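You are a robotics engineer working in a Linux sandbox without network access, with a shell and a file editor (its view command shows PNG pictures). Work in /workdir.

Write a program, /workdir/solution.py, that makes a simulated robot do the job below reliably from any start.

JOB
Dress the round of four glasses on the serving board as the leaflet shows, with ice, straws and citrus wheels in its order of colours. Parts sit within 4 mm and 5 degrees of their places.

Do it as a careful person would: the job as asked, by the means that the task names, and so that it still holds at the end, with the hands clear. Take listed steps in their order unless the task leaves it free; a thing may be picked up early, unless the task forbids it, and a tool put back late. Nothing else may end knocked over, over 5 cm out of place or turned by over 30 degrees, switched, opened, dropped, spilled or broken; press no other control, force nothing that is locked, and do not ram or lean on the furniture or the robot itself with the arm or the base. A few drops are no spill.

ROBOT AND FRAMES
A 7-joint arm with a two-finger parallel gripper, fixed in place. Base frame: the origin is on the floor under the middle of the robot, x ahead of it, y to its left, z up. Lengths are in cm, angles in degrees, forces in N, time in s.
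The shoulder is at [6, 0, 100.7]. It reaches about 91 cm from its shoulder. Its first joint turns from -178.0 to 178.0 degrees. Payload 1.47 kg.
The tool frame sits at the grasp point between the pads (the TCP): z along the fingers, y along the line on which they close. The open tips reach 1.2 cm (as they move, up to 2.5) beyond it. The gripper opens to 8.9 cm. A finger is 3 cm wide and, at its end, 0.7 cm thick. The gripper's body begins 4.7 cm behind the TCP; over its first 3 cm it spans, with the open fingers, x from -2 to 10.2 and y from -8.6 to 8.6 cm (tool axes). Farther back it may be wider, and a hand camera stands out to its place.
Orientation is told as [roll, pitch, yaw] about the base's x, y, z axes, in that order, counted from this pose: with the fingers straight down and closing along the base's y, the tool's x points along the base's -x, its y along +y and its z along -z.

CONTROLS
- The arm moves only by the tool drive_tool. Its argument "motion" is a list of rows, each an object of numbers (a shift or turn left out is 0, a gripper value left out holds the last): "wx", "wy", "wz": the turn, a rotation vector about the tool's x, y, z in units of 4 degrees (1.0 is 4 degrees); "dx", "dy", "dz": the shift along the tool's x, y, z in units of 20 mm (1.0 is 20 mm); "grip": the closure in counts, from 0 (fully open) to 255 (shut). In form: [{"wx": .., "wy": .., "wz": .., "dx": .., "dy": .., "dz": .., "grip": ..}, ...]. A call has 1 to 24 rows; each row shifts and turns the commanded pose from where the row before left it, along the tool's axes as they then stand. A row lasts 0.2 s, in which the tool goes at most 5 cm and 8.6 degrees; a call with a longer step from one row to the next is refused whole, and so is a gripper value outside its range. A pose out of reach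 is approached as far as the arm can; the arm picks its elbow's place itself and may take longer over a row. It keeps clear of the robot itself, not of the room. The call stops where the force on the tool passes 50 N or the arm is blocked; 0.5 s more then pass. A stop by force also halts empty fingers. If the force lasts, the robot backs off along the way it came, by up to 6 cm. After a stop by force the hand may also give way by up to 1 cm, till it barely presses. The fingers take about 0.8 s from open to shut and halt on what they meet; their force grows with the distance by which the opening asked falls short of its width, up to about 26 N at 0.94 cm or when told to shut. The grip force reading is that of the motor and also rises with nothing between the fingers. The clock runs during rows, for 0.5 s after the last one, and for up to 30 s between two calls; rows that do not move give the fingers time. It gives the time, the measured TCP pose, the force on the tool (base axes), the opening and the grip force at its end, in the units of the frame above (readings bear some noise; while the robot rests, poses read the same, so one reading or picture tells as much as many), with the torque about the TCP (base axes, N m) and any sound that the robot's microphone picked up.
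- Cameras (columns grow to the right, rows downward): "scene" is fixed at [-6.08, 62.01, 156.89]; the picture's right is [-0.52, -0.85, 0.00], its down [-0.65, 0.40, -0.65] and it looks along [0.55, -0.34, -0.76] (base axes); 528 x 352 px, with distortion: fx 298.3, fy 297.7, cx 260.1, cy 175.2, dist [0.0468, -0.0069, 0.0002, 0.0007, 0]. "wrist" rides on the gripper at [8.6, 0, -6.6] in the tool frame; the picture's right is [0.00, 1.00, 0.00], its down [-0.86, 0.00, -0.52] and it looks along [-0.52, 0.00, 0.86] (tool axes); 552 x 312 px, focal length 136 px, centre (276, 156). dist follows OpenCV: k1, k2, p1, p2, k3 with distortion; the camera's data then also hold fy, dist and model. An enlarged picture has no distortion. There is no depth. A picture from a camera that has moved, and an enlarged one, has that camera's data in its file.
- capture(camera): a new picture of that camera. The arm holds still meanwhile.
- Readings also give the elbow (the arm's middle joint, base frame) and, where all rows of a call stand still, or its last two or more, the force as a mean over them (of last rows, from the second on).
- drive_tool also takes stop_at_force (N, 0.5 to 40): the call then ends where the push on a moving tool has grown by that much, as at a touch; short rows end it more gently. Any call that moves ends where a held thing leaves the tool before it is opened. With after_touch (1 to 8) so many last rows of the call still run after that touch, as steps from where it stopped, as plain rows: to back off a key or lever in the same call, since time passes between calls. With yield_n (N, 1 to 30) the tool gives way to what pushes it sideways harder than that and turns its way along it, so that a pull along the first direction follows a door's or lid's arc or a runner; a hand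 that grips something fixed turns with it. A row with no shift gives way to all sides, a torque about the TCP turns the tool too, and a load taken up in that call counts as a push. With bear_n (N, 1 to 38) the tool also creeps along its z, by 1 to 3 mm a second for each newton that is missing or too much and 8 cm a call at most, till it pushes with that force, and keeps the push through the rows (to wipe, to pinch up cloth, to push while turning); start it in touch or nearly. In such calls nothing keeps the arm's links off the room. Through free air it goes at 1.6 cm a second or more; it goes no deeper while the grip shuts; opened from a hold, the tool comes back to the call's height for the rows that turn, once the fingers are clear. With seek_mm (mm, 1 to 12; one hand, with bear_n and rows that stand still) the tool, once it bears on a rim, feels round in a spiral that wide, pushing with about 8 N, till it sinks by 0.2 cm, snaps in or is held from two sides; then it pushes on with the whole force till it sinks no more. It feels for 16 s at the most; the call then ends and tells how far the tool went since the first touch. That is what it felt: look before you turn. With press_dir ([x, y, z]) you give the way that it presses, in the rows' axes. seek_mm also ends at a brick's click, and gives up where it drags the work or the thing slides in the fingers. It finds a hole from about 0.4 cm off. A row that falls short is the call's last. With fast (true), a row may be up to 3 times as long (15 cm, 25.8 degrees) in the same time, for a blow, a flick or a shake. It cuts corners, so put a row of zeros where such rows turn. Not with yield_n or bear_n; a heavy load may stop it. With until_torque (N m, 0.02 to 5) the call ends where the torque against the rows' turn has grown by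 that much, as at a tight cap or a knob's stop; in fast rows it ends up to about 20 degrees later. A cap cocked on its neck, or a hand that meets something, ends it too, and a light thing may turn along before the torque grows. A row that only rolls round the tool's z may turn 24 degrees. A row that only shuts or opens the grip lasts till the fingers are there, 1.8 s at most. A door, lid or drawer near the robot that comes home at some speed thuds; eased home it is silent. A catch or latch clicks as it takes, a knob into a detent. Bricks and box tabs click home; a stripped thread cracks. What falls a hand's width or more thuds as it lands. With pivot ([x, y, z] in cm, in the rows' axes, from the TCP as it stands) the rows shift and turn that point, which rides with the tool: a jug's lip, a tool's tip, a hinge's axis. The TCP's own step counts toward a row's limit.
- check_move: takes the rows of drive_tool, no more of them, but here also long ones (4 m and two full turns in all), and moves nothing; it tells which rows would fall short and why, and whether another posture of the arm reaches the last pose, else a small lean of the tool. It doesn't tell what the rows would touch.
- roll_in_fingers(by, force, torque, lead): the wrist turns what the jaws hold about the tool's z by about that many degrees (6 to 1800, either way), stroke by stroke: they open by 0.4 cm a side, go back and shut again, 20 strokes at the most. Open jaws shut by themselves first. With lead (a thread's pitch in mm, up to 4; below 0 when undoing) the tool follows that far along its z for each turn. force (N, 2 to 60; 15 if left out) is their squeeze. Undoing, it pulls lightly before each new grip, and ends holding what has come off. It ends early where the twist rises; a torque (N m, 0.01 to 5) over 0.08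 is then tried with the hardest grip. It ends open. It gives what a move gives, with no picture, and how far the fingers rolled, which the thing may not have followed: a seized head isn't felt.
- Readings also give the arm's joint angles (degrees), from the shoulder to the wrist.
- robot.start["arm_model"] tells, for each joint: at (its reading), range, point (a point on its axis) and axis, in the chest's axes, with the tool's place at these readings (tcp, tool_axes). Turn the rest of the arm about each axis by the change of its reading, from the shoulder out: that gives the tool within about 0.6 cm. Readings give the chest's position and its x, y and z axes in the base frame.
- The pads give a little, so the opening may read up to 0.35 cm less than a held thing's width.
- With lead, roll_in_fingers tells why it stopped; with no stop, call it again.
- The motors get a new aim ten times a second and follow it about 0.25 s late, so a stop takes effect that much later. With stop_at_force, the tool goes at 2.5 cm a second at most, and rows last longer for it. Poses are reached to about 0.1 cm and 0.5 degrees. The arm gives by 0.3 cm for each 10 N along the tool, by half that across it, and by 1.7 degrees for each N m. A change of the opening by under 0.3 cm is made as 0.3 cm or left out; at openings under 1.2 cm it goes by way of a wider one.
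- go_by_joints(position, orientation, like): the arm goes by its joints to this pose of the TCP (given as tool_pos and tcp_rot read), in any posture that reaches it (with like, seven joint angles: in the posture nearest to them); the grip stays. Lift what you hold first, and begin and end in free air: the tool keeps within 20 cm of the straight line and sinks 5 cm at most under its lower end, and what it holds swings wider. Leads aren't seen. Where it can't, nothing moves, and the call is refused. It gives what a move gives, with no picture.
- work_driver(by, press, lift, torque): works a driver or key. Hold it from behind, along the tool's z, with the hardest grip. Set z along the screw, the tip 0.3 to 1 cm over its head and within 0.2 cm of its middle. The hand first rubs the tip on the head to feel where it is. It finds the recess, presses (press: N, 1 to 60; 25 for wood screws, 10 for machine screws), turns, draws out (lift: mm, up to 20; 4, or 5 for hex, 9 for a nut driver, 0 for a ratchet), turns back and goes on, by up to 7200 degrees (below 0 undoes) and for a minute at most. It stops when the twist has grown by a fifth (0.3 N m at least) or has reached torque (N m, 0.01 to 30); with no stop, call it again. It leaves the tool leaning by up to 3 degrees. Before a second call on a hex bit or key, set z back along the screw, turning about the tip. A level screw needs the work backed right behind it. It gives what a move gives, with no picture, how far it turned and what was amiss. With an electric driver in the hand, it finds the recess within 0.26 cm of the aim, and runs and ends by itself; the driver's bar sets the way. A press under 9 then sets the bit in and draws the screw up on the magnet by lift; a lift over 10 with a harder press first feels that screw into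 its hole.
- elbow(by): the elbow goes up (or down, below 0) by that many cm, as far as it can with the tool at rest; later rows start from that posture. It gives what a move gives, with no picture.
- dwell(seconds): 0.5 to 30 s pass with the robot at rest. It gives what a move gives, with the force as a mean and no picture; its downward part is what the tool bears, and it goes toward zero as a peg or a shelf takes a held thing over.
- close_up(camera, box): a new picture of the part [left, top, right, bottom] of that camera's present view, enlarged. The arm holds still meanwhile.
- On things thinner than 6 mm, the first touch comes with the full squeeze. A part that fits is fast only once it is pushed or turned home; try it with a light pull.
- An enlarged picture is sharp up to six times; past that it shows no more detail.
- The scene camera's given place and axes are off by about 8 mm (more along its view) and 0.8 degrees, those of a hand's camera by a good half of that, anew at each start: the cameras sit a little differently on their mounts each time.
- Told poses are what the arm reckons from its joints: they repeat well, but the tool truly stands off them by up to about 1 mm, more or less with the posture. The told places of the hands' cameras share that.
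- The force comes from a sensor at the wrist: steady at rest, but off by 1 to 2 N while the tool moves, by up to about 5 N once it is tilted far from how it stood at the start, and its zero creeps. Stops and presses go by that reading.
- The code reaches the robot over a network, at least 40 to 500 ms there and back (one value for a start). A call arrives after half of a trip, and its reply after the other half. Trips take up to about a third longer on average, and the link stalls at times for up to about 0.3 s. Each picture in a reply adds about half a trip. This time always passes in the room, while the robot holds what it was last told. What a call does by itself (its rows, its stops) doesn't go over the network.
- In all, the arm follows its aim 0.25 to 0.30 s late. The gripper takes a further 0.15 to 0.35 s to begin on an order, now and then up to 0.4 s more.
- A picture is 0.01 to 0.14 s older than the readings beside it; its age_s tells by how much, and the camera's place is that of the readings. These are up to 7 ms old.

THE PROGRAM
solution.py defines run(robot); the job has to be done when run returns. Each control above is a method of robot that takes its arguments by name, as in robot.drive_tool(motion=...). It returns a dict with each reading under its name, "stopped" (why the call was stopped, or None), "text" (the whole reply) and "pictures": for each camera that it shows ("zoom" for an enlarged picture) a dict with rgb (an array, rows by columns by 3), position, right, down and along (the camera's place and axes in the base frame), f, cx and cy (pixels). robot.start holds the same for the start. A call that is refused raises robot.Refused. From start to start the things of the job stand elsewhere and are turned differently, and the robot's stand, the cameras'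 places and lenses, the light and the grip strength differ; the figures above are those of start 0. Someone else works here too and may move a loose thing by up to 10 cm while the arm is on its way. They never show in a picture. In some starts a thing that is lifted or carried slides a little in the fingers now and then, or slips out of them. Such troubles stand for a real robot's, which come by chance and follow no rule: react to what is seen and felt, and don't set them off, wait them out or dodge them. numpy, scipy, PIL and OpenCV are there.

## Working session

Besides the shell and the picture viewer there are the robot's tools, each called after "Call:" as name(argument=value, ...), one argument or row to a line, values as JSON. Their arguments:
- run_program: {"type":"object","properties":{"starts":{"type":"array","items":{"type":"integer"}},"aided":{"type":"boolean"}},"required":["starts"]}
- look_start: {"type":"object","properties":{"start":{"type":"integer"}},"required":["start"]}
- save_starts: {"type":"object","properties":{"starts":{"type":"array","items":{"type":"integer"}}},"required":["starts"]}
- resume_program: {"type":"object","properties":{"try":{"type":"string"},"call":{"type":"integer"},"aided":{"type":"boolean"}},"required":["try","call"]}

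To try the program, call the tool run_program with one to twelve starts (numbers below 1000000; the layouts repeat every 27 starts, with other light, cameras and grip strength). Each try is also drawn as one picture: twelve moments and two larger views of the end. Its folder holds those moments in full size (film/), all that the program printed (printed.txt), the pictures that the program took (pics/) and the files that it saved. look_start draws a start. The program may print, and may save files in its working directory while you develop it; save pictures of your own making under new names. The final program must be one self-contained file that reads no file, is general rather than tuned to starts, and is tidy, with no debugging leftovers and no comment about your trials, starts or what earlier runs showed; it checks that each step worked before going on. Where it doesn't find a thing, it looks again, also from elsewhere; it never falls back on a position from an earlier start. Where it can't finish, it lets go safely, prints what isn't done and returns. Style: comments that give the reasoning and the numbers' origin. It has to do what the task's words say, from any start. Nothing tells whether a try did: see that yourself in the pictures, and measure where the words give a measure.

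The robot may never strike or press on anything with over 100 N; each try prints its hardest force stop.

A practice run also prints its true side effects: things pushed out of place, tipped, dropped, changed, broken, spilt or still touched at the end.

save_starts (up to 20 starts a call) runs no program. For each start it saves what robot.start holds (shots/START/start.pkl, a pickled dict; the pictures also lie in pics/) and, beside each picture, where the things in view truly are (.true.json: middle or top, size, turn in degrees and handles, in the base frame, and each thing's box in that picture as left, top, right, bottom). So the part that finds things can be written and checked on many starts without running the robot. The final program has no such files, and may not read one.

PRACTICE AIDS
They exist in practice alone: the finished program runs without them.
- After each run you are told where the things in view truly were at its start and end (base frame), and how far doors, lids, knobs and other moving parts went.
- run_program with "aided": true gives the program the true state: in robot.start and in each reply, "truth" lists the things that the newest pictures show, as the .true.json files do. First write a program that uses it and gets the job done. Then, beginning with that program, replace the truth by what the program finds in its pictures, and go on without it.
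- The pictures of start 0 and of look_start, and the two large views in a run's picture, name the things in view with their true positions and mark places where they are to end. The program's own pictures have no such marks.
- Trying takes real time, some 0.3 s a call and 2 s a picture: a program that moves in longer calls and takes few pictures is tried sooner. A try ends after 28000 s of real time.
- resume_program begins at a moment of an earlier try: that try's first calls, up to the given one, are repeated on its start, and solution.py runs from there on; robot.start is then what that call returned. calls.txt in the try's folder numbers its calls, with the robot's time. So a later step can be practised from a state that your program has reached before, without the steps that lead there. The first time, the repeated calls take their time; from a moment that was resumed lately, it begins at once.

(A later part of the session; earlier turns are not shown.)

```bash
cd /workdir && cat src/i_hand.py
```

```text
# ---------------------------------------------------------------------------------------------
# Taking hold of parts
# ---------------------------------------------------------------------------------------------
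IDLE = 0.45     # the grip force reads under this with nothing between fingers that are still apart


def pad_points(width):
    """Points of a pad's face, 3 by 2.2 cm, in the tool's middle plane."""
    x, z = np.meshgrid(np.linspace(-1.5, 1.5, 13), fingertip(width) - np.linspace(0, 2.2, 12))
    return np.stack([x, 0 * x, z], -1).reshape(-1, 3)


def bite(thing, lean):
    """The tool's pose in the part's frame, such that the pads lie centrally over its upper end."""
    grip, axes = GRIPS[thing.kind], tool_axes(0, lean)
    pad = pad_points(grip.width) @ axes.T
    # A leaning pad touches with a corner only, and has to reach farther for the same hold.
    depth = grip.depth + 0.5 * abs(np.sin(np.radians(2 * lean))) * (thing.kind == "ice")
    edge = pad[:, 2].min() + depth
    top = thing.centre[2] + thing.half[2]
    return Pose(UP * top - at_height(pad[pad[:, 2] < edge].mean(0), edge), axes)


def holds(thing):
    """The ways to hold a part: how much each is disliked, and the tool's pose in the part's frame."""
    if not thing.lying:
        return [(((lean - GRIPS[thing.kind].lean) / 60) ** 2, bite(thing, lean))
                for lean in range(-25, 70, 5)]
    # A lying part is stood up by leaning the hand one way to take it, and the other way to put it.
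    if thing.kind == "ice":
        return [(0.0, bite(thing, lean)) for lean in range(-60, 90, 5)]
    # Round parts roll into corners, so they are taken wherever there is room, best with upright fingers.
    return [(back / 20 + (90 - abs(lean)) / 150, bite(thing, lean).shifted(-UP * back))
            for lean in (-75, -60, -45, 50, 60, 70, 80, 90) for back in (0, 2, 4, 6)]


def way_out(thing):
    """The direction in which a part comes free."""
    return thing.pose.axis if thing.kind == "straw" and not thing.lying else UP


def hovering(thing, tool, gap):
    """Where the fingers are `gap` over a part.  Leaning far, they come from behind, which saves reach."""
    up = UP if thing.lying else thing.pose.axis
    behind = (tool.axis @ up) * up - tool.axis
    way = up + behind * np.interp(angle_between(-tool.axis, up), [35, 55], [0, 1]) * (not thing.lying)
    return tool.shifted(way * (GRIPS[thing.kind].depth + 2 * thing.lying + gap))


def equivalents(thing):
    """The part's frame, turned in all ways that leave the part the same; fingers close along y."""
    pose = thing.pose
    step = {"ice": 90, "wheel": 180}.get(thing.kind, 15)
    level = bearing(pose.R[2]) if step == 15 else 0.0      # turns a round part's y level
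    frames = [pose.nudged([0, 0, 0, 0, 0, level + angle]) for angle in range(0, 360, step)]
    if not thing.lying:
        return frames
    if thing.kind != "glass":
        frames += [frame.nudged([0, 0, 2 * thing.centre[2], 180, 0, 0]) for frame in frames]
    return [frame for frame in frames if abs(frame.R[2, 1]) < 0.14]


class Hand:
    """Picks parts up, and keeps track of how they sit in the fingers."""

    def __init__(self, arm):
        self.arm, self.room = arm, arm.room
        self.origin = None      # where the held part was taken from, and how it was lifted out
        self.mishaps = 0        # since it was taken; after several, a new hold is worth trying

    def put_costs(self, kind, goals, hold):
        """How hard it is to bring a part to each of the goals, which are pairs (cost, pose)."""
        tools = [goal @ hold for _, goal in goals]
        above = self.arm.posture([tool.shifted(UP * (14 if kind == "straw" else 4)) for tool in tools]).strain
        there = self.arm.judge(tools, GRIPS[kind].release)
        return np.array([cost for cost, _ in goals]) + np.maximum(there, above)

    def choose(self, thing, goals):
        """The part's frame and the tool's pose for the grasp that best suits both ends of the way."""
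        grip, frames, options = GRIPS[thing.kind], equivalents(thing), []
        pad = pad_points(grip.width)
        for liking, hold in holds(thing):
            tools = [frame @ hold for frame in frames]
            if thing.lying:
                # The pads keep 4 mm over what the part rests on; beside a thick one, over the mat's edge too.
                clearance = 0.4 + MAT * (thing.kind != "straw")
                floors = [frame(UP * hold.p[2])[2] - thing.half[0] + clearance for frame in frames]
                tools = [tool.shifted(UP * max(0, floor - tool(pad)[:, 2].min()))
                         for tool, floor in zip(tools, floors)]
            lifted = [tool.shifted(way_out(thing) * grip.lift) for tool in tools]
            before = [hovering(thing, tool, 1) for tool in tools]
            costs = np.max([self.arm.judge(poses, grip.opening, [thing])
                            for poses in (tools, lifted, before)], 0)
            costs += [0.1 * (self.arm.twist(tool) / 90) ** 2 for tool in tools]
            best = int(np.argmin(costs))
            if costs[best] < 2.2:
                cost = costs[best] + self.put_costs(thing.kind, goals, hold).min() + liking
                options.append((cost, frames[best], tools[best]))
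        cost, frame, tool = min(options, key=lambda option: option[0], default=(np.inf, None, None))
        if cost > 6:
            # What was only felt may have been low enough, or been met by chance: it gets another try.
            self.room.things = [other for other in self.room.things if other.kind != "bump"]
            raise Trouble(f"there is no room to take hold of the {thing}")
        return frame, tool

    def note_obstacle(self):
        """Remember that there is something at the fingertips that the pictures haven't told of."""
        arm = self.arm
        for side in -1, 1:
            self.room.add("bump", arm.pose @ Pose([0, side * (arm.width / 2 + 0.35), fingertip(arm.width)]))

    def pick(self, thing, goals, lift=None):
        arm, grip = self.arm, GRIPS[thing.kind]
        if thing.kind == "straw" and thing.fallen and not thing.lying:
            lift = GLASS_H      # it may have dropped into a glass
        thing.tries += 1
        thing.pose, tool = self.choose(thing, goals)
        hold = thing.pose.inverse() @ tool
        arm.grip(grip.opening)
        arm.travel(hovering(thing, tool, 3))
        # A last look: the part may have been moved meanwhile, and this view is the grasp's own.
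        view = arm.picture(thing.pose.p, 6 if thing.kind == "ice" else thing.half[0] + 1.5)
        spread = [0.02, 0.5, 0.5, 3, 0.02, 0.02] if thing.lying else [0.5, 0.5, 0.02, 0.02, 0.02, 3]
        if thing.kind == "straw":
            spread[3] = 1.0
        pose, support = refit([view], thing, spread, 0.7 * view.pixels_per_cm(thing.pose.p))
        if support < 0.4 or apart(pose.p, thing.pose.p) > 0.7:
            raise Trouble(f"the {thing} is no longer where it was measured")
        thing.pose = pose
        tool = pose @ hold
        arm.slide(hovering(thing, tool, 1))
        if arm.slide(tool, touch=4, step=0.4) and np.linalg.norm(arm.pose.p - tool.p) > 0.3:
            self.note_obstacle()
            raise Trouble(f"the fingers met something on their way to the {thing}")
        if thing.kind == "straw" and thing.lying:
            # The pads have to get past the middle of 7 mm, so they feel for the table.
            if arm.slide(tool.shifted(-UP * 0.8), touch=2, step=0.1):
                arm.slide(arm.pose.shifted(UP * 0.2))
        self.close(grip)
        if arm.squeeze < 2 * IDLE or abs(arm.width - grip.width + 0.1) > 0.45:
            if arm.width > grip.width:
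                self.note_obstacle()
            raise Trouble(f"the fingers closed to {arm.width:.1f} cm, and not on the {thing}")
        # The pads have brought the part to their middle plane.
        grasp = arm.pose.inverse() @ pose
        arm.held, arm.grasp = thing, Pose(grasp.p * [1, 0, 1], grasp.R)
        self.origin, self.mishaps = (self.held_pose(), way_out(thing) * (lift or grip.lift)), 0
        self.room.things.remove(thing)
        arm.slide(arm.pose.shifted(self.origin[1]), step=0.8)
        if thing.kind == "glass" and not thing.lying and self.regard() > grip.depth / 2:
            self.put_back()
            raise Trouble("the glass slid too far in the fingers to be carried")

    def close(self, grip):
        """Close the fingers on a part.

        Straws and fruit dent from 7 N on, and the jaws press with 20 N once they are asked for 1 mm
        less than is between them.  Asked for 0.7 mm less, they come to rest with anything from 0 to
        3 N, so they close anew until the hold is firm enough.
        """
        arm = self.arm
        arm.grip(grip.width - 0.07 if grip.tender else 0.0)
        for enough in [1.6] * 8 + [1.0] * 4:
            if arm.squeeze >= enough:
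                break
            arm.grip(grip.opening)
            arm.grip(grip.width - 0.07)

    def held_pose(self):
        return self.arm.pose @ self.arm.grasp

    def tool_for(self, goal):
        return goal @ self.arm.grasp.inverse()

    def carry(self, goals, height):
        """Bring the held part to `height` over the handiest of the goals, which is returned."""
        costs = self.put_costs(self.arm.held.kind, goals, self.arm.grasp.inverse())
        goal = goals[int(np.argmin(costs))][1]
        self.arm.travel(self.tool_for(goal).shifted(UP * height))
        return goal

    def regard(self, gauged=False):
        """Measure the part in the fingers, where it may have slid or swivelled between the pads.

        Returns how far it is from where it was thought to be.
        """
        arm, thing, pose = self.arm, self.arm.held, self.held_pose()
        if thing.kind == "glass" and arm.grasp.inverse()(arm.lens.p)[2] < -1.0:
            return 0.0      # the rim doesn't show from below, so the touch in the recess has to tell
        length = {"ice": ICE_H, "straw": STRAW_H}.get(thing.kind, 0.0) + GRIPS[thing.kind].depth
        radius = 3.4 if thing.kind in ("glass", "wheel") else 2.2
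        view = arm.picture(pose([[0, 0, 0], [0, 0, -length]]), radius)
        if thing.kind == "glass":
            found, support = spot_held_glass(view, pose)
        elif thing.kind == "ice":
            found, support = fit_ice([view], pose, [0.01, 0.03, 0.3, 0.2, 3, 0.2], 12, whole=True)
        elif thing.kind == "straw":
            found, support = spot_held_straw(view, pose, thing.colour, gauged)
        else:
            # The wheel is seen edge on, with only its front edge clear; that can tell a slide, no more.
            found, support = fit_wheel([view], pose, thing.colour, [0.01, 0.1, 1, 0.3, 0.3], 25)
            found = found if pose.p[2] - found.p[2] > 0.4 else pose
        if mean_support(support) < 0.3:
            raise (Slipped if arm.squeeze < IDLE else Trouble)(f"the {thing} can't be seen in the fingers")
        arm.grasp = arm.pose.inverse() @ found
        return np.linalg.norm(found.p - pose.p)

    def gauge(self, goal):
        """Set a straw's foot on a known surface.  Whatever its slide was, its height is then known."""
        self.lower(goal, 1.2, 0.9)
        pose = self.held_pose()
        self.arm.grasp = self.arm.pose.inverse() @ pose.shifted(pose.axis * (goal.p[2] - pose.p[2]))
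        self.regard(gauged=True)
        self.arm.slide(self.arm.pose.shifted(UP * 1.0))

    def meets(self, goal):
        """Bring the held part to the goal, and tell whether it meets something on the way.

        In a light grip the part slides before the push suffices for a stop; but at rest the force
        reads to 0.3 N, which shows even that.
        """
        before = self.arm.force[2]
        return self.arm.slide(self.tool_for(goal), touch=3.5, step=0.4) or self.arm.force[2] - before > 1.2

    def lower(self, goal, clear, beyond, force=2.0):
        """Lower the held part, feeling for a touch from `clear` cm over the goal to `beyond` under it.

        Returns how far over the goal it came to rest.  The last stretch is slow, as a stop takes
        effect a quarter of a second late; before that, the force reads up to 2 N wrong.
        """
        arm, tool = self.arm, self.tool_for(goal)
        arm.slide(tool.shifted(UP * clear))
        if not arm.slide(tool.shifted(UP * 0.5), touch=max(force, 3.5), step=0.3):
            arm.slide(tool.shifted(-UP * beyond), touch=force, step=0.1)
        return arm.pose.p[2] - tool.p[2]

    def release(self):
        """Let go, and draw the fingers off upwards."""
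        arm, thing = self.arm, self.arm.held
        grip, thing.pose, thing.left_by = GRIPS[thing.kind], self.held_pose(), arm.pose
        arm.held = None
        self.room.things.append(thing)
        arm.grip(grip.release)
        arm.slide(arm.pose.shifted(UP * (grip.depth + 2.5)), step=1.0)

    def shift(self, glass, by):
        """Move a glass a little.  Taken just as it was let go, it meets the same errors of the hand."""
        arm, grip, tool = self.arm, GRIPS["glass"], glass.left_by
        arm.grip(grip.opening)
        arm.travel(hovering(glass, tool, 2))
        if arm.slide(tool, touch=4, step=0.4):
            raise Trouble("the fingers met something on their way to the glass")
        self.close(grip)
        arm.held, arm.grasp, glass.left_by = glass, arm.pose.inverse() @ glass.pose, None
        self.origin = glass.pose, RECESS_DEPTH * UP
        self.room.things.remove(glass)
        arm.drive([tool.shifted(UP * 0.3), tool.shifted(UP * 0.3 + by)])
        arm.slide(tool.shifted(by - UP * 0.6), touch=2.5, step=0.1)
        self.release()

    def lose(self):
        """Note that the held part has slipped out: back into its seat, or else straight down."""
        thing, (origin, lift) = self.arm.held, self.origin
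        thing.pose, thing.left_by = self.held_pose(), None
        fall = thing.middle - origin(thing.centre)
        if np.linalg.norm(np.cross(fall, unit(lift))) < 1:
            thing.pose = origin
        else:
            thing.pose = thing.pose.shifted(-UP * fall[2])
        self.arm.held = None
        self.room.things.append(thing)
        return thing

    def set_down(self):
        """Lower the held part until it rests on something, and let go of it."""
        arm = self.arm
        height = self.held_pose()(arm.held.centre)[2] - arm.held.half[2] - self.room.table
        arm.slide(arm.pose.shifted(-UP * height), touch=3.5, step=0.4)
        self.release()

    def put_back(self):
        """Set the held part down where it was taken from."""
        origin, lift = self.origin
        try:
            self.arm.travel(self.tool_for(origin).shifted(lift + UP * GRIPS[self.arm.held.kind].depth))
            self.arm.slide(self.tool_for(origin).shifted(lift), touch=3.5, step=0.3)
            self.arm.slide(self.tool_for(origin), touch=3.5, step=0.3)
            self.release()
        except Slipped:
            self.lose()
```

```bash
cd /workdir && cat src/j_job.py
```

```text
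# ---------------------------------------------------------------------------------------------
# The job
# ---------------------------------------------------------------------------------------------
STEPS = ("glass", "ice", "straw", "wheel")
NEEDS = {"glass": (), "ice": ("glass",), "straw": ("glass", "ice"), "wheel": ("glass",)}
GLASS_DEPTH = GLASS_H - GLASS_FLOOR
SLIT = WHEEL_R + WHEEL_HANG
# What is accepted: the job's 4 mm and 5 degrees, less what the measurement may be out by.
NEAR_ENOUGH, JUST_NEAR_ENOUGH, STRAIGHT_ENOUGH = 0.27, 0.31, 3.5
ATTEMPTS = 14       # at each part, before it is given up
# A fit on a useless picture may fail in its arithmetic; that too only costs an attempt.
FAULTS = (Trouble, ValueError, cv2.error)


class Missing(Trouble):
    """A part is not to be seen in the place where it was put."""


class Job:
    """Dresses the round.  A part of it is named by its kind and the index of its glass."""

    def __init__(self, robot):
        self.room = Room()
        self.arm = Arm(robot, self.room)
        self.finder, self.hand = Finder(self.arm), Hand(self.arm)
        self.colours = {kind: [None] * 4 for kind in STEPS}     # the leaflet will tell
        self.round = [{} for _ in range(4)]     # for each glass, by kind, what has been put there
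        self.right = set()                      # the parts that have been seen to sit right
        self.gap_shift = np.zeros(4)            # how much farther back than drawn each straw's gap is
        self.attempts, self.misses = Counter(), Counter()

    @property
    def board(self):
        return self.finder.board.pose

    def place(self, kind, index):
        """Where a part belongs.  All but the glass go halfway with the glass, as it was last measured."""
        seat = upright(self.board([recess_x(index), 0, GLASS_H - RECESS_DEPTH]), self.board.yaw)
        if kind == "glass":
            return seat
        at = {"ice": [*ICE_AT, ICE_H - GLASS_DEPTH], "straw": [*STRAW_AT, STRAW_H - GLASS_DEPTH],
              "wheel": [*WHEEL_AT, -WHEEL_HANG]}[kind]
        return seat.shifted(self.off_centre(index) / 2) @ Pose(at)

    def goals(self, thing, index):
        """The ways in which a part may be turned in its place, each with a cost."""
        kind, place = thing.kind, self.place(thing.kind, index)
        if kind == "straw" and thing.lying:
            # Any gap but the wheel's will do at first.  The fingers close across it, and stop 5 cm short.
            middle = self.place("ice", index).p / 2 + self.place("glass", index).p / 2
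            middle = at_height(middle, place.p[2] + 5)
            return [(0.0, upright(middle + STRAW_AT[1] * heading(side), side + turned))
                    for side in place.yaw + np.arange(90, 360, 90) for turned in (-90, 90)]
        angles = np.arange(0, 360, 180 if kind == "wheel" else 15)
        costs = np.zeros(len(angles))
        if kind == "ice":
            # The fingers don't fit into the glass beside the block, so it is let go over the rim.
            place = place.lifted_to(self.place("glass", index).p[2] + 2.5)
            costs = (angles % 90 != 0) * 0.8 + np.abs(wrap(angles, 90)) / 100
        if kind == "straw":
            # Fingers that close along the board hold the straw upright where it has no support.
            costs = 1.5 * np.abs(np.cos(np.radians(angles)))
        return [(cost, place.nudged([0, 0, 0, 0, 0, angle])) for cost, angle in zip(costs, angles)]

    def is_near(self, kind, index, miss):
        """Whether a part that misses its place by so much is near enough, by the glass and by the board.

        One that has passed before, or has been put often, gets a little more leeway.
        """
        lenient = (kind, index) in self.right or self.attempts[kind, index] > ATTEMPTS / 2
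        distance = max(np.linalg.norm(miss + side * self.off_centre(index) / 2) for side in (-1, 1))
        return distance < (JUST_NEAR_ENOUGH if lenient else NEAR_ENOUGH)

    def bring(self, index, height):
        """Bring the held part to that height over its place, and measure it there.  Returns its yaw."""
        yaw = self.hand.carry(self.goals(self.arm.held, index), height).yaw
        self.hand.regard()
        return yaw

    def enter(self, thing, index):
        thing.served, thing.fallen, self.round[index][thing.kind] = True, False, thing

    def adopt(self, thing):
        """Count a part that the hand has left at a place that wants it as put there."""
        for index, parts in enumerate(self.round):
            wanted = (thing.kind, index) in self.wanted() and self.colours[thing.kind][index] == thing.colour
            free = parts.get(thing.kind, thing) is thing and (thing.kind == "glass" or "glass" in parts)
            if wanted and free and apart(thing.middle, self.place(thing.kind, index).p) < 2:
                self.enter(thing, index)

    def put_back(self):
        if thing := self.arm.held:
            self.hand.put_back()
            self.adopt(thing)

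    def let_go(self, index):
        self.enter(self.arm.held, index)
        self.hand.release()

    def take_back(self, kind, index):
        """Lift a part out of its place, to put it there anew."""
        lift = {"glass": RECESS_DEPTH, "straw": GLASS_DEPTH, "wheel": SLIT}[kind] + 1.5
        thing = self.round[index][kind]
        self.hand.pick(thing, self.goals(thing, index), lift)
        self.round[index].pop(kind).served = False

    def find_rim(self, index, views=None):
        """Measure where a glass's rim is.

        Without views, this is done from where the hand hovers, so that the camera's error cancels.
        """
        glass = self.round[index]["glass"]
        views = views or [self.arm.picture(glass.pose.p, 4)]
        rim = views[0].project(glass.pose(circle(RIM_R)[0]))
        if len(views) == 1 and np.mean(views[0].inside(rim) & views[0].clear(rim)) < 0.25:
            return      # the hand hides it, so the last measurement has to do
        spread = [0.5, 0.5, 0.2 if len(views) > 1 else 0.02, 0.02, 0.02, 0]
        pose, support = refit(views, glass, spread, 0.6 * views[0].pixels_per_cm(glass.pose.p))
        if support < 0.35:
            self.finder.follow_board()
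            self.misses["rim", index] += 1
            if self.misses["rim", index] % 3 == 0:
                self.right.discard(("glass", index))
            raise Trouble("the glass is not where it was")
        self.misses["rim", index] = 0
        glass.pose = upright(pose.p)

    # ----- glasses -----
    def put_glass(self, index):
        arm, hand, hover = self.arm, self.hand, RECESS_DEPTH + GRIPS["glass"].depth + 1.2
        yaw = self.bring(index, hover)
        if not self.finder.board_stands(arm.picture(self.board([recess_x(index), 0, 0]), 11)):
            self.finder.follow_board()
            yaw = self.bring(index, hover)
        seat = upright(self.place("glass", index).p, yaw)
        # The recess leaves about 2 mm all round.  A foot that lands on its edge tries again nearby.
        for offset in 0 * UP, *circle(0.2, 4)[0], *circle(0.35, 8)[0]:
            if hand.lower(seat.shifted(offset), RECESS_DEPTH + 0.8, 0.6, 4) < RECESS_DEPTH / 2:
                return self.let_go(index)
            arm.slide(arm.pose.shifted(UP * 0.7))
        raise Trouble("the glass would not go into its recess")

    def glass_is_right(self, index):
        glass, place = self.round[index]["glass"], self.place("glass", index)
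        views = self.arm.look_round(place.p, 5, place.p[2] + 18, 6, 2)
        pose, support = refit(views, glass, [1, 1, 1, 8, 8, 0], 20)
        if support < 0.45:
            raise Missing("the glass is not in its recess")
        # A foot on the recess's edge tilts the glass by 10 degrees, which takes the rim 2 cm aside.
        if np.linalg.norm(pose.p - place.p) > 0.55:
            glass.pose, glass.left_by = pose, None
            return False
        glass.pose = upright(pose.p)
        return self.is_centred(index)

    def is_centred(self, index, slack=0.0):
        """A glass has 3 mm of play in its recess, which would add to the error of all that it holds."""
        limit = 0.1 if self.attempts["glass", index] < ATTEMPTS / 2 else JUST_NEAR_ENOUGH
        return np.linalg.norm(self.off_centre(index)) < limit + slack

    def off_centre(self, index):
        return at_height(self.round[index]["glass"].pose.p - self.place("glass", index).p, 0)

    # ----- ice -----
    def put_ice(self, index):
        hand, hover = self.hand, ICE_H + 1
        yaw = self.bring(index, hover)
        self.find_rim(index)
        rim = self.place("glass", index).p[2]
        goal = upright(at_height(self.place("ice", index).p, rim), yaw)
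        # The lowest corner of the pads stops 3 mm short of the rim.
        lowest = hand.tool_for(goal)(pad_points(self.arm.width))[:, 2].min()
        goal = goal.shifted(UP * (rim + 0.3 - lowest))
        if hand.lower(goal, rim + hover - goal.p[2], 0.0) > 0.4:
            self.arm.slide(hand.tool_for(goal.lifted_to(rim + hover)))
            raise Trouble("the ice block met the rim")
        self.let_go(index)
        self.round[index]["ice"].pose = goal.lifted_to(self.place("ice", index).p[2])

    def ice_is_right(self, index):
        ice, rim = self.round[index]["ice"], self.place("glass", index).p
        views = self.arm.look_round(rim - 1.5 * UP, 4, rim[2] + 17, 4)
        self.find_rim(index, views)
        if not self.is_centred(index, 0.06):
            self.right.discard(("glass", index))
            raise Trouble("the glass has shifted in its recess")
        place = self.place("ice", index)
        pose, support = spot_ice_in(views, at_height(rim, place.p[2]))
        if mean_support(support) < 0.4:
            # Clear ice in clear glass is faint, so the fingers will have to feel for it.
            ice.pose = place
            return False
        ice.pose, self.gap_shift[index] = pose, place.inverse()(pose.p)[1] / 2
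        # The straw needs the gap behind the block, so the block has to be nearer than the rest.
        return apart(pose.p, place.p) < 0.14 and abs(wrap(place.yaw - pose.yaw, 90)) < 2.2

    def nudge_ice(self, index):
        """Set the shut fingertips on the block, and slide and turn it by friction."""
        arm, ice, place = self.arm, self.round[index]["ice"], self.place("ice", index)
        top, twist = at_height(ice.pose.p, place.p[2]), wrap(place.yaw - ice.pose.yaw, 90)
        mending = upright(place.p, twist) @ Pose(-top)
        # Halfway between the block's middle and its place, the fingers keep clear of the wall.
        tcp = (top + place.p) / 2 + UP * fingertip(0)
        tools = [Pose(tcp, tool_axes(arm.outward(top) + side - twist / 2, 0)) for side in range(-90, 91, 15)]
        costs = arm.judge(tools, 0, [ice]) + 0.05 * np.linspace(-1, 1, len(tools)) ** 2
        tool = tools[int(np.argmin(costs))]
        arm.grip(0)
        arm.travel(tool.shifted(UP * 6))
        if arm.slide(tool.shifted(UP * 0.6), touch=3.5, step=0.5):
            raise Trouble("the fingers met something over the ice block")
        if not arm.slide(tool.shifted(-UP * 0.6), touch=2, step=0.1):
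            raise Missing("the fingers felt no ice block in the glass")
        # The arm gives 0.3 cm for 10 N, so 0.15 cm more adds about 5 N.
        arm.slide(arm.pose.shifted(-UP * 0.15))
        arm.slide(mending @ arm.pose, step=0.05, turning=1.5)
        arm.slide(arm.pose.shifted(UP * 6), step=1.0)
        ice.pose = upright(place.p, ice.pose.yaw + twist)

    # ----- straws -----
    def put_straw(self, index):
        """Stand the straw on the glass's floor.  It stays up only if it leans by less than 2 degrees."""
        arm, hand, hover = self.arm, self.hand, GLASS_DEPTH + GRIPS["straw"].depth + 1
        if arm.held.lying:
            return self.park_straw(index)
        yaw = self.bring(index, hover)
        self.find_rim(index)
        # The straw's length is gauged on the ice, clear of where a wheel reaches in over it.
        on_ice = upright(self.place("ice", index)([-0.7, 0.2, STRAW_H]), yaw)
        arm.slide(hand.tool_for(on_ice).shifted(UP * (hover - ICE_H)))
        goal = upright(self.place("straw", index)([0, self.gap_shift[index], 0]), yaw)
        met = hand.meets(on_ice.shifted(UP * 1.2))
        if not met:
            hand.gauge(on_ice)
            met = hand.meets(goal.shifted(UP * (ICE_H + 1)))
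        # The gap behind the ice leaves about 2 mm either way.  After landing on the ice, aim farther back.
        if not met and any(hand.meets(goal.shifted(UP * height)) for height in (ICE_H - 1, 0.6)):
            met, self.gap_shift[index] = True, wrap(self.gap_shift[index] + 0.08, 0.44)
        if met:
            arm.slide(arm.pose.lifted_to(hand.tool_for(on_ice).p[2] + hover - ICE_H))
            raise Trouble("the straw met the rim or the ice")
        arm.slide(hand.tool_for(goal).shifted(UP * 0.1), step=0.2)
        self.let_go(index)

    def park_straw(self, index):
        """Drop a straw that was picked up lying into a gap beside the ice, to take it anew by its end."""
        arm, hand, rim = self.arm, self.hand, self.place("glass", index).p
        goal = hand.carry(self.goals(arm.held, index), 11)
        inward = unit((rim - goal.p) * [1, 1, 0])
        # The foot passes the rim well inside it, and comes to the ice 3.8 cm over the goal.
        if not hand.meets(goal.shifted(inward + 5.5 * UP)):
            for offset in 0, -0.2, 0.2:
                arm.slide(hand.tool_for(goal.shifted(offset * inward + 5.5 * UP)))
                if not hand.meets(goal.shifted(offset * inward + 2.8 * UP)):
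                    hand.meets(goal)
                    return self.let_go(index)
        arm.slide(arm.pose.lifted_to(hand.tool_for(goal).p[2] + 11))
        raise Trouble("the fallen straw met the rim or the ice")

    def look_at_garnish(self, index):
        rim = self.place("glass", index).p
        views = self.arm.look_round(rim + 2 * UP, 7, rim[2] + 23, 6, 6)
        self.find_rim(index, views)
        return views

    def straw_is_right(self, index, views=None):
        views = views or self.look_at_garnish(index)
        straw, rim = self.round[index]["straw"], self.round[index]["glass"].pose.p
        place = self.place("straw", index)
        # A straw that has fallen over leans on the inside of the rim.
        guesses = [place]
        for top in spot_tinted(views, around(rim, 7), straw.colour, place.p[2] - np.array([0.8, 1.6]), 0.25):
            rest = rim + unit((top - rim) * [1, 1, 0]) * (RIM_R - 0.1 - STRAW_R)
            guesses.append(Pose(top + 1.4 * unit(top - rest), swing(UP, top - rest)))
        pose, support = best_fit(fit_straw(views, guess, straw.colour, [0.7, 0.7, 0.3, 3, 3], 12)
                                 for guess in guesses)
        if mean_support(support) < 0.45:
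            raise Missing("the straw can't be made out in the glass")
        straw.pose = pose
        # One that leans by more than it can stand rests on the wall or the ice, and may yet slide off.
        return pose.tilt < 2.3 and self.is_near("straw", index, at_height(straw.middle - place.p, 0))

    # ----- wheels -----
    def put_wheel(self, index):
        """Let the wheel go just short of its seat; a push on the rim would rock the straw over."""
        arm, hand = self.arm, self.hand
        yaw = self.bring(index, 9)
        self.find_rim(index)
        goal = upright(self.place("wheel", index).p + 0.2 * UP, yaw)
        # The slit is 4 mm wide, and 9 mm at its mouth.
        for offset in 0, 0.25, -0.25, 0.5, -0.5:
            if hand.lower(goal.shifted(offset * self.board.R[:, 0]), SLIT + 1, 0.0) < 1.0:
                return self.let_go(index)
            arm.slide(arm.pose.lifted_to(hand.tool_for(goal).p[2] + SLIT + 1))
        raise Trouble("the wheel's slit would not go over the rim")

    def wheel_is_right(self, index, views=None):
        views = views or self.look_at_garnish(index)
        wheel, place = self.round[index]["wheel"], self.place("wheel", index)
        pose, support = best_fit(
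            fit_wheel(views, place.nudged([0, 0, 0, 0, 0, angle]), wheel.colour, [0.4, 0.6, 0.4, 3, 10], 12)
            for angle in (0, -12, 12))
        if mean_support(support) < 0.4:
            raise Missing("the wheel can't be made out on the rim")
        wheel.pose = pose
        return (self.is_near("wheel", index, pose.p - place.p)
                and angle_between(pose.R[:, 1], place.R[:, 1]) < STRAIGHT_ENOUGH)

    # ----- the whole -----
    def wanted(self):
        """All the parts of the round, in the order of the leaflet's steps."""
        return [(kind, index) for kind in STEPS for index in range(4)
                if kind != "wheel" or self.colours[kind][index]]

    def next_part(self):
        """The first part that is still to be put right, and can be."""
        for kind, index in self.wanted():
            ready = all((base, index) in self.right for base in NEEDS[kind])
            if ready and (kind, index) not in self.right and self.attempts[kind, index] < ATTEMPTS:
                return kind, index

    def serve(self, kind, index):
        """One attempt at a part: put it in its place, see how it sits, and set about mending it."""
        put, is_right = {"glass": (self.put_glass, self.glass_is_right),
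                         "ice": (self.put_ice, self.ice_is_right),
                         "straw": (self.put_straw, self.straw_is_right),
                         "wheel": (self.put_wheel, self.wheel_is_right)}[kind]
        held = self.arm.held
        if held and (kind in self.round[index] or self.hand.mishaps > 2
                     or (held.kind, held.colour) != (kind, self.colours[kind][index])):
            self.put_back()
        if kind not in self.round[index]:
            if not self.arm.held:
                thing = self.finder.locate(kind, self.colours[kind][index])
                self.hand.pick(thing, self.goals(thing, index))
            put(index)
        if is_right(index):
            self.right.add((kind, index))
        elif self.attempts[kind, index] < ATTEMPTS:
            self.mend(kind, index)
        self.misses[kind, index] = 0

    def mend(self, kind, index):
        if kind == "ice":
            self.nudge_ice(index)
        elif kind == "glass" and self.round[index][kind].left_by:
            self.hand.shift(self.round[index][kind], -self.off_centre(index))
        else:
            self.take_back(kind, index)

    def write_off(self, kind, index):
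        """Count a part as loose again, and with a glass all that it held."""
        for lost in list(self.round[index]) if kind == "glass" else [kind]:
            self.round[index].pop(lost).served = False
            self.right.discard((lost, index))
        self.misses[kind, index] = 0

    def recover(self, trouble, kind, index):
        """Take note of a trouble, and get the hand clear."""
        arm, lost = self.arm, isinstance(trouble, Slipped) and self.hand.lose()
        print(f"Glass {index + 1}: {trouble}.")
        self.hand.mishaps += 1
        if isinstance(trouble, Hopeless):
            self.attempts[kind, index] = ATTEMPTS
        if isinstance(trouble, Missing):
            self.misses[kind, index] += 1
            if self.misses[kind, index] > 1:
                self.write_off(kind, index)
        if lost:
            self.adopt(lost)    # what slips out right over its place has most likely dropped into it
        try:
            if not arm.held and arm.width < OPEN - 1:
                arm.grip(arm.width + 0.8)
            arm.drive([arm.pose.shifted(UP * rise) for rise in (3, 6)], touch=10)
            if lost and not lost.served:
                self.finder.search_round(lost)
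        except Slipped:
            self.hand.lose()
        except FAULTS as further:
            print(f"While backing off: {further}.")

    def work(self):
        """Serve the parts in their order, until all are right or given up."""
        while part := self.next_part():
            self.arm.attempt = self.attempts[part]
            self.attempts[part] += 1
            try:
                self.serve(*part)
            except FAULTS as trouble:
                self.recover(trouble, *part)
        self.free_hand()

    def free_hand(self):
        """Let go of a part that is still held: where it came from, or else on what is under it."""
        for let_go in self.put_back, self.put_back, self.hand.set_down:
            try:
                if self.arm.held:
                    let_go()
            except Slipped:
                self.hand.lose()
            except FAULTS as trouble:
                print(f"While letting go: {trouble}.")

    def review(self):
        """Look the garnish over once more, since a later step may have rocked a straw or a wheel."""
        for index in range(4):
            checks = {"straw": self.straw_is_right, "wheel": self.wheel_is_right}
            doubtful = {(kind, index) for kind in checks} & self.right
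            try:
                views = doubtful and self.look_at_garnish(index)
                doubtful -= {(kind, index) for kind, _ in doubtful if checks[kind](index, views)}
            except FAULTS as trouble:
                print(f"Glass {index + 1}: {trouble}.")
            self.right -= doubtful

    def dress(self):
        self.finder.find_board()
        self.colours["straw"], self.colours["wheel"] = self.finder.read(self.finder.survey())
        while self.next_part():
            self.work()
            self.review()
        self.arm.look(self.board.p + 10 * UP, 12, self.board.p + 45 * UP)       # the hand ends clear

    def report(self):
        undone = [part for part in self.wanted() if part not in self.right]
        for kind, index in undone:
            print(f"Not done: the {kind} of place {index + 1}.")
        if not undone:
            print("The round is dressed.")


def run(robot):
    job = Job(robot)
    try:
        job.dress()
    except FAULTS as trouble:
        print(f"Stopped: {trouble}.")
        job.free_hand()
    job.report()
```

```bash
cd /workdir && cat src/c_glass.py; cat t35.py; ls runs/*/data.pkl | wc -l
```

```text
# ---------------------------------------------------------------------------------------------
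# Glasses: a pose is that of the rim's middle, with z along the glass
# ---------------------------------------------------------------------------------------------
def shifted(image, offset):
    """The image as seen from `offset` cells (x, y) farther on."""
    matrix = np.float32([[1, 0, -offset[0]], [0, 1, -offset[1]]])
    return cv2.warpAffine(image, matrix, image.shape[::-1], borderMode=cv2.BORDER_REPLICATE)


def spot_glasses(views, area, table):
    """Scores and rough poses of glasses.  A rim is a thin ring, bright in the blue channel."""
    cell = 0.2
    grid = area.grid(cell, table + GLASS_H + MAT / 2)
    total, count = np.zeros((2,) + grid.shape[:2], np.float32)
    for view in views:
        uv = view.project(grid)
        blue, seen = sample(view.map("blue"), uv), view.inside(uv).astype(np.float32)
        rings, shares = np.zeros((2,) + blue.shape, np.float32)
        for out in heading(np.arange(0, 180, 15.0))[:, :2]:
            line = blue - np.maximum(shifted(blue, 2 * out), shifted(blue, -2 * out))
            line = np.tanh(np.maximum(line, 0) / 0.06) * seen
            # A cell of slack either way allows for a glass that leans or stands on the mat.
            line = np.max([line, 0.8 * shifted(line, out), 0.8 * shifted(line, -out)], 0)
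            for side in (-1, 1):
                rings += shifted(line, side * out * RIM_R / cell) / 24
                shares += shifted(seen, side * out * RIM_R / cell) / 24
        # Clutter raises the score all round; a true ring makes a narrow peak.
        rings = cv2.dilate(rings - cv2.blur(rings, (11, 11)), np.ones((5, 5)))
        total += rings
        count += shares
    score = cv2.GaussianBlur(total / (np.maximum(count, 1) + 0.5), (0, 0), 1.5)
    return [(value, upright(grid[row, col])) for row, col, value in peaks(score, 8, 5 / cell)]


def fit_glass(views, pose, spread, reach):
    """Fit the rim's circle.  `spread` has three shifts and two turns, along the pose's axes."""
    points, outs = circle(RIM_R, 60)

    def outline(x, view):
        placed = pose.nudged(np.r_[x, 0])
        out = outs @ placed.R.T
        return across(view, placed(points), np.cross(placed.axis, out), out) + (True,)

    def width(view):
        return 0.19 * view.pixels_per_cm(pose.p)

    def bright_line(view, uv):
        return ridge(sample(view.map("blue"), uv), width(view))

    def grey_line(view, uv):
        # Once found, the rim is told by its own grey, for against the leaflet it is the darker.
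        grey = np.median(sample(view.colours, view.project(pose(points))), 0)
        return band(-0.3 * np.tanh(unlike(sample(view.colours, uv), grey) / 0.15), width(view))

    for respond, reaches in (bright_line, narrowing(reach, 4)), (grey_line, (4, 2, 2)):
        x, support = fit_outline(views, outline, spread, reaches, respond, 0.04, slack(views))
        pose = pose.nudged(np.r_[x, 0])
    return pose, support


def fit_lying_glass(views, pose, spread, reach):
    """Fit the silhouette of a glass on its side, which is paler than what it lies on."""
    end, along = Pose(UP * GLASS_H / 2), np.linspace(0.5, GLASS_H - 0.5, 26)
    middle = pose @ end.inverse()

    def outline(x, view):
        placed = middle.nudged(np.r_[x, 0]) @ end
        return cylinder_outline(view, placed.p, placed.axis, GLASS_R, GLASS_H, along)[:3]

    x, support = fit_outline(views, outline, spread, narrowing(reach, 2), icy_edge, 0.025, slack(views))
    return middle.nudged(np.r_[x, 0]) @ end, support


def rim_first(views, pose):
    """The lying glass's pose at its open end.  At the other, the floor draws a ring on the wall."""
    def ring(view, end):
        outs = circle(1.0, 90)[1]
        wall = GLASS_R * outs[outs @ unit(end.inverse()(view.camera.p) * [1, 1, 0]) > 0.25]
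        depths = GLASS_FLOOR + np.arange(-0.4, 1.45, 0.1)
        shades = sample(view.map("icy"), view.project(end(wall[:, None] - depths[:, None] * UP)))
        steps = np.tanh(np.abs(shades[:, 4:] - shades[:, :-4]) / 0.15).mean(0)
        return steps[:5].max() - steps[8:].mean()

    ends = pose, pose.nudged([0, 0, -GLASS_H, 180, 0, 0])
    return min(ends, key=lambda end: sum(ring(view, end) for view in views))


def spot_lying_glasses(views, area, table):
    """Supports and poses of glasses that have fallen over, on the table or on the board."""
    cell, found = 0.35, []
    points, outs = rectangle(GLASS_H + 0.6, 2 * GLASS_R + 0.2, cell, 0.3)
    for floor in MAT / 3, BOARD[2]:
        grid = area.grid(cell, table + floor + GLASS_R)
        field = edge_field(views, grid, "icy")
        score, yaws = match_outline(field, cell, points, -outs, np.arange(0, 180, 5.0))
        for row, col, value in peaks(score, 5, 4 / cell):
            seeing = showing(views, grid[row, col])
            axes = turn(UP * (area.frame.yaw + yaws[row, col])) @ turn([0, 90, 0])
            if value > 0.12 and seeing:
                guess = Pose(grid[row, col] + axes[:, 2] * GLASS_H / 2, axes)
                pose, support = fit_lying_glass(seeing, guess, [0.7, 1, 1, 6, 4], 8)
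                found.append((overall(support), pose))
    return found


def spot_held_glass(view, pose):
    """Pose and support of a glass between the pads, which may have slid down and a little aside."""
    lines = cv2.morphologyEx(view.map("blue"), cv2.MORPH_TOPHAT, np.ones((15, 15)))
    x, z = np.meshgrid(np.arange(-2, 2.01, 0.1), np.arange(0.5, -GRIPS["glass"].depth - 0.5, -0.1))
    middles = pose(np.stack([x, 0 * x, z], -1))
    pixels = [view.project(middles + point) for point in circle(RIM_R, 40)[0] @ pose.R.T]
    score = sum(np.tanh(sample(lines, uv) / 0.1) * view.inside(uv) for uv in pixels)
    guesses = [pose] + [Pose(middles[row, col], pose.R) for row, col, _ in peaks(score, 3, 4)]
    fits = [fit_glass([view], guess, [0.12, 0.2, 0.5, 0.3, 5], 16) for guess in guesses]
    # The rim's distance shows the least clearly, so a move that way has to earn its place.
    found, support = max(fits, key=lambda fit: mean_support(fit[1]) - 0.2 * abs(pose.inverse()(fit[0].p)[0]))
    # It doesn't show at all in a rim that is seen edge on; and the pads allow no move along y.
    from_above = pose.inverse()(view.camera.p)[2] > 3
    return Pose(pose(pose.inverse()(found.p) * [from_above, 0, 1]), found.R), support
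# held-glass regards: error before/after against the camera's height over the rim plane
from pv import *
import sys
rows=[]
for r in sorted(glob.glob('runs/03[1-9]*/data.pkl')):
    D=pickle.load(open(r,'rb')); seen={}
    for c in D['cases']:
        if c['kind']=='glass' and c['ctx']=='regard': seen.setdefault(c['views'][0],[]).append(c)
    for v,cs in seen.items():
        d=D['views'][v]; P=Pose(*cs[0]['pose']); T=Pose(*d['tool'])
        best=max(cs,key=lambda c:mean_support(c['sup'])-0.2*abs(P.inverse()(c['out'][0])[0])); O=Pose(*best['out'])
        mid=lambda p:p([0,0,-GLASS_H/2])
        t=min([t for t in d['truth'] if 'glass' in t['name']],key=lambda t:np.linalg.norm(t['centre']-mid(P)),default=None)
        if t is None: continue
        cam=P.inverse()(np.array(d['pic']['position']))
        rows.append(dict(run=r.split('/')[1],v=v,cam=cam,e0=(mid(P)-t['centre'])@P.R,e1=(mid(O)-t['centre'])@P.R,sup=mean_support(best['sup']),sup0=mean_support(cs[0]['sup']),view={k:x for k,x in d.items() if k!='V'},pose=cs[0]['pose'],true=t))
pickle.dump(rows,open('v/heldglass.pkl','wb'))
for lo,hi in (-1,0),(0,1),(1,2),(2,3),(3,5),(5,20):
    s=[x for x in rows if lo<=x['cam'][2]<hi]
    if s: print(lo,hi,len(s),'before',np.sqrt(np.mean([x['e0']**2 for x in s],0)).round(2),'after',np.sqrt(np.mean([x['e1']**2 for x in s],0)).round(2))
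for x in rows:
    if np.linalg.norm(x['e1'][:2])>.35: print(x['run'],x['v'],x['cam'].round(1),x['e0'].round(2),x['e1'].round(2),'%.2f %.2f'%(x['sup0'],x['sup']))
52
```

```bash
cd /workdir && cat src/a_head.py; cat dev.py
```

```text
"""Dress a round of four highball glasses on the serving board, as the leaflet shows.

The steps follow the leaflet: glasses into the recesses, an ice block into each glass, a straw
behind each block, the citrus wheels onto the rims.  Everything is measured with the wrist camera,
whose mounting error is first calibrated on the board.  Each part is measured where it stands, again
in the fingers, and again where it was put; what is off is put right before the next step.

Lengths are in cm and angles in degrees.  The board's frame has x along the row of recesses, to the
right for someone who faces the brass plate, and y away from the plate.
"""
import itertools
from collections import Counter, namedtuple

import cv2
import numpy as np
from scipy.spatial.transform import Rotation

# ---------------------------------------------------------------------------------------------
# The things of the job (sizes measured on the parts)
# ---------------------------------------------------------------------------------------------
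TABLE_GUESS = 74.0          # usual table height; only the first guess for the calibration
MAT = 0.6                   # thickness of the bar mat, on which glasses and ice may stand
BOARD = np.array([35.0, 9.1, 2.2])
RECESS_R, RECESS_DEPTH, PITCH = 2.9, 1.0, 8.5
GLASS_R, GLASS_H, GLASS_FLOOR = 2.75, 13.5, 1.2
RIM_R = 2.65                # middle line of the 2 mm wall
ICE_W, ICE_H, ICE_ROUNDING = 2.8, 8.8, 0.2
STRAW_R, STRAW_H = 0.35, 19.0
WHEEL_R, WHEEL_T = 2.4, 0.7
WHEEL_HANG = 0.6            # a wheel's middle hangs this far under the edge that carries it
LEAFLET = np.array([42.2, 30.3])
LEAFLET_SLOPE, LEAFLET_FOOT = 60.3, 0.4

# Hues as angles in the plane of log(red / green) and log(green / blue): on the parts, and in print.
HUES = {"green": 134.0, "yellow": 85.0, "orange": 59.0, "blue": -131.0}
STRAW_INKS = {"green": 128.0, "yellow": 58.0, "orange": 12.0, "blue": -95.0}
WHEEL_INKS = {"green": 101.0, "yellow": 81.0, "orange": 52.0, None: None}

# Places, from the leaflet's view from above, scaled by the board's length; (x, y) from the middle
# of each recess.  The ice is drawn 0.1 in front of the middle; it is set nearer to the straw, so that
# a straw that creeps up to it is still in its own place.  The straw goes midway to the wall.
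ICE_AT = np.array([0.0, -0.02])
STRAW_AT = np.array([0.0, 1.98])
WHEEL_AT = np.array([2.62, 0.0])

OPEN = 8.88                 # the gripper at 0 counts; it is shut at 255
UP = np.array([0.0, 0.0, 1.0])

# How each kind of part is held.
#   width: of the part;  opening, release: of the fingers as they come and go
#   tender: it bears only a light grip
#   depth: how far the pads reach over it, and so also how far it can slide and still be held
#   lift: what frees it from its seat;  lean: that of the fingers at which the camera sees it best
Grip = namedtuple("Grip", "width opening release tender depth lift lean")
GRIPS = {
    "glass": Grip(5.5, 8.0, 7.0, False, 4.8, 4.0, 25),
    "ice": Grip(2.8, 4.8, 4.2, False, 1.1, 4.0, 5),
    "straw": Grip(0.7, 2.6, 1.4, True, 2.6, 7.0, 15),
    "wheel": Grip(0.7, 2.6, 1.5, True, 1.7, 4.5, 10),
}


class Trouble(Exception):
    """A step did not work out; the text says what was seen or felt."""


# ---------------------------------------------------------------------------------------------
# Geometry
# ---------------------------------------------------------------------------------------------
def unit(v):
    return v / np.maximum(np.linalg.norm(v, axis=-1, keepdims=True), 1e-9)


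def heading(angle):
    """The level unit vector at this angle from the base's x."""
    a = np.radians(angle)
    return np.stack([np.cos(a), np.sin(a), np.zeros_like(a)], -1)


def bearing(v):
    return np.degrees(np.arctan2(v[..., 1], v[..., 0]))


def wrap(angle, period=360.0):
    return (angle + period / 2) % period - period / 2


def at_height(point, z):
    return np.array([point[0], point[1], z], float)


def apart(a, b):
    """Distance seen from above."""
    return float(np.hypot(a[0] - b[0], a[1] - b[1]))


def turn(rotvec):
    """Rotation matrix for a rotation vector in degrees."""
    return cv2.Rodrigues(np.radians(np.asarray(rotvec, float)))[0]


def turn_of(matrix):
    return Rotation.from_matrix(matrix).as_rotvec(degrees=True)


def angle_between(a, b):
    return float(np.degrees(np.arccos(np.clip(unit(a) @ unit(b), -1, 1))))


def swing(a, b):
    """The shortest rotation that takes direction a to direction b."""
    return turn(unit(np.cross(a, b)) * angle_between(a, b))


class Pose:
    """A place p and axes R (columns); a @ b chains poses, a(points) maps points outwards."""

    def __init__(self, p, R=None):
        self.p = np.array(p, float)
        self.R = np.eye(3) if R is None else R

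    def __matmul__(self, other):
        return Pose(self(other.p), self.R @ other.R)

    def __call__(self, points):
        return np.asarray(points, float) @ self.R.T + self.p

    def inverse(self):
        return Pose(-self.R.T @ self.p, self.R.T)

    def shifted(self, by):
        return Pose(self.p + by, self.R)

    def lifted_to(self, z):
        return Pose(at_height(self.p, z), self.R)

    def nudged(self, x):
        """Moved by x[:3] and turned by x[3:6] (degrees), both along its own axes."""
        return self @ Pose(x[:3], turn(x[3:6]))

    @property
    def axis(self):
        return self.R[:, 2]

    @property
    def yaw(self):
        return float(bearing(self.R[:, 0]))

    @property
    def tilt(self):
        return angle_between(self.axis, UP)


def upright(point, yaw=0.0):
    return Pose(point, turn(UP * yaw))


# ======================= DEV WRAPPER (never part of the final program) =======================
import pickle as _pk, time as _tm, traceback as _tb
_run=run
import builtins as _bi
def print(*a,**k):
    if 'file' in k or not str(a[0]).startswith(('Glass ','While')): _bi.print(*a,**k)
    else: _D.troubles+=1; _p('SAID',*a)
class _Dev:
    truth=[]; job=None; log=[]; n=0; clock=0; pics=0; cases=[]; views=[]; troubles=0
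_D=_Dev
class _Robot:
    def __init__(s,r): s._r=r; s.start=r.start; s.Refused=r.Refused; _D.truth=list(r.start.get('truth',[]))
    def __getattr__(s,name):
        def f(**k):
            if _last: _flush()
            try: r=getattr(s._r,name)(**k)
            except s.Refused as e: _p('REFUSED',name,e,_f(k.get('like',0),0)); raise
            if name=='go_by_joints' and np.abs(np.subtract(r['joint angles'],k['like'])).max()>6: _p('LIKE',_f(k['like'],0),'got',_f(r['joint angles'],0))
            _D.n+=1; _D.clock=r.get('clock',_D.clock)
            if r.get('pictures'): _D.pics+=1
            if 'truth' in r and r.get('pictures'): _D.truth=r['truth']
            _D.log.append(dict(n=_D.n,name=name,args=k,**{a:b for a,b in r.items() if a not in('pictures','truth')}))
            if r.get('stopped') and 'as much as' not in r['stopped']: _p('STOP',r['stopped'])
            return r
        return f
_out=open('log.txt','w')
_last=[]
def _p(*a):
    if _last: _flush()
    print('[%d p%d %.0fs]'%(_D.n,_D.pics,_D.clock),*a,file=_out,flush=True)
def _flush():
    L=_last[:]; del _last[:]; best={}
    for e in L:
        k=(e[1],e[2],tuple(e[3]))
        if k not in best: best[k]=e
        elif e[0]>best[k][0]+.01: best[k]=e[:5]+(best[k][5],)+e[6:]
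    for _,kind,ctx,ids,sup,p0,p1 in best.values():
        _p('   fit',kind,ctx,ids,'sup',_f(sup),'mv',_f(p0.inverse()(p1.p)),'rot',_f(turn_of(p0.R.T@p1.R),1),_err(kind,p1))
_f=lambda v,n=2:' '.join('%.*f'%(n,x) for x in np.atleast_1d(v))
_NM={'glass':'glass','ice':'ice b','straw':'cocktail straw','wheel':'wheel','board':'board'}
def _pol(a,p): return np.array([a.outward(p.p),apart(p.p,a.shoulder),p.p[2],a.twist(p),np.degrees(np.arcsin(p.R[2,0]))])
def _true(kind,mid):
    c=[t for t in _D.truth if _NM[kind] in t['name']]
    return min(c,key=lambda t:np.linalg.norm(t['centre']-mid)) if c else None
def _err(kind,pose,R=None):
    mid=Thing(kind,pose).middle; t=_true(kind,mid)
    if t is None: return ''
    e=mid-t['centre']
    if R is None: R=upright(0*UP,_pol(_D.job.arm,_D.job.arm.pose)[[0,3]].sum()).R
    return 'err %s tilt %.1f/%d'%(_f(e@R),pose.tilt,t['tilt'])+(' yaw %.1f'%wrap(pose.yaw-t['yaw'],90) if kind in('ice','wheel','board') else '')
_vi=View.__init__
def _vinit(s,picture,mount=np.zeros(6)):
    _vi(s,picture,mount); s.id=len(_D.views)
    pic={k:v for k,v in picture.items() if k!='rgb'}; pic['png']=cv2.imencode('.png',picture['rgb'])[1]
    a=_D.job.arm if _D.job else None
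    _D.views.append(dict(pic=pic,mount=np.array(mount),truth=_D.truth,n=_D.n,tool=a and (a.pose.p,a.pose.R),width=a and a.width))
View.__init__=_vinit
_ctx=[]
def _wrapfit(name,kind):
    g=globals(); f=g[name]
    def w(views,pose,*a,**k):
        r=f(views,pose,*a,**k)
        if _ctx and _ctx[-1] not in('take_stock','survey','newness'):
            _D.cases.append(dict(ctx=_ctx[-1],kind=kind,views=[v.id for v in views],pose=(pose.p,pose.R),a=a,k=k,out=(r[0].p,r[0].R),sup=r[-1]))
            _last.append((np.nanmean(np.r_[r[-1],0]),kind,_ctx[-1],[v.id for v in views][-2:],r[-1][-2:],pose,r[0]))
            if 0: _p('   fit',kind,_ctx[-1],'v',[v.id for v in views][-2:],'sup',_f(r[-1][-2:]),'moved',_f(pose.inverse()(r[0].p)),'rot',_f(turn_of(pose.R.T@r[0].R),1),_err(kind,r[0]))
        return r
    g[name]=w
for _n,_k in(('fit_glass','glass'),('fit_lying_glass','glass'),('fit_ice','ice'),('fit_straw','straw'),('fit_wheel','wheel'),('fit_board','board')): _wrapfit(_n,_k)
def _hook(cls,name,after=None,before=None):
    if not hasattr(cls,name): return
    f=getattr(cls,name)
    def w(s,*a,**k):
        _ctx.append(name)
        if before: before(s,*a,**k)
        try: r=f(s,*a,**k)
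        except Trouble as e:
            if not hasattr(e,'seen'): e.seen=1; _p('TROUBLE in',name,e)
            raise
        finally: _ctx.pop()
        if after: after(s,r,*a,**k)
        return r
    setattr(cls,name,w)
def _stock(s,r,views,area,parts):
    for k in parts: _p('  leads',k,_f([l.score for l in s.room.loose(*k)]),'|',_f([l.score for l in s.leads[k]][:3]))
_hook(Finder,'take_stock',_stock)
_hook(Finder,'find_board',lambda s,r:_p('board',_f(s.board.pose.p),s.board.pose.yaw,'mount',_f(s.arm.mount)))
for _n in('survey','measure','newness'): _hook(Finder,_n)
_hook(Finder,'read',lambda s,r,*a:_p('leaflet',r))
_hook(Hand,'choose',lambda s,r,t,g:_p(' choose',t,'polar',_f(_pol(s.arm,r[1]),0),'cost',_f(s.arm.judge([r[1]],GRIPS[t.kind].opening,[t]))))
_hook(Hand,'pick',lambda s,r,*a:_p(' picked w',s.arm.width,'F',s.arm.squeeze))
_hook(Hand,'meets',lambda s,r,*a:_p('  meets',r,_f(s.arm.force,1),'sq',s.arm.squeeze))
_hook(Hand,'carry',lambda s,r,*a:_p(' carried polar',_f(_pol(s.arm,s.arm.pose),0)))
_hook(Hand,'regard')
_hook(Hand,'lower',lambda s,r,*a,**k:_p(' lower rest %.2f'%r,'F',_f(s.arm.force,1)))
def _right(k):
    def f(s,r,i,*a):
        t=s.round[i][k]; pl=s.place(k,i); _p(' RIGHT' if r else ' WRONG',k,i,_f(pl.inverse()(t.pose.p)),'yaw %.1f tilt %.1f'%(wrap(t.pose.yaw-pl.yaw,90),t.pose.tilt))
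    return f
for _n in STEPS: _hook(Job,_n+'_is_right',_right(_n))
_hook(Hand,'shift')
for _n in('find_rim','nudge_ice','take_back','review'): _hook(Job,_n)
for _n in('board_stands','follow_board','search_round','locate'): _hook(Finder,_n,before=(lambda s,*a,_n=_n:_p(' !',_n)) if _n[0] in 'fs' else None)
_hook(Job,'serve',before=lambda s,k,i:_p('==',k,i))
_ji=Job.__init__
def _jinit(s,robot): _ji(s,robot); _D.job=s
Job.__init__=_jinit
def run(robot):
    t0=_tm.time()
    try: _run(_Robot(robot))
    except Exception: print(_tb.format_exc()[-700:]); _p(_tb.format_exc())
    _pk.dump(dict(log=_D.log,cases=_D.cases,views=_D.views,start={k:v for k,v in robot.start.items() if k!='pictures'}),open('data.pkl','wb'))
    print('calls',_D.n,'troubles',_D.troubles,'clock %.0f real %.0f'%(_D.clock,_tm.time()-t0))
```

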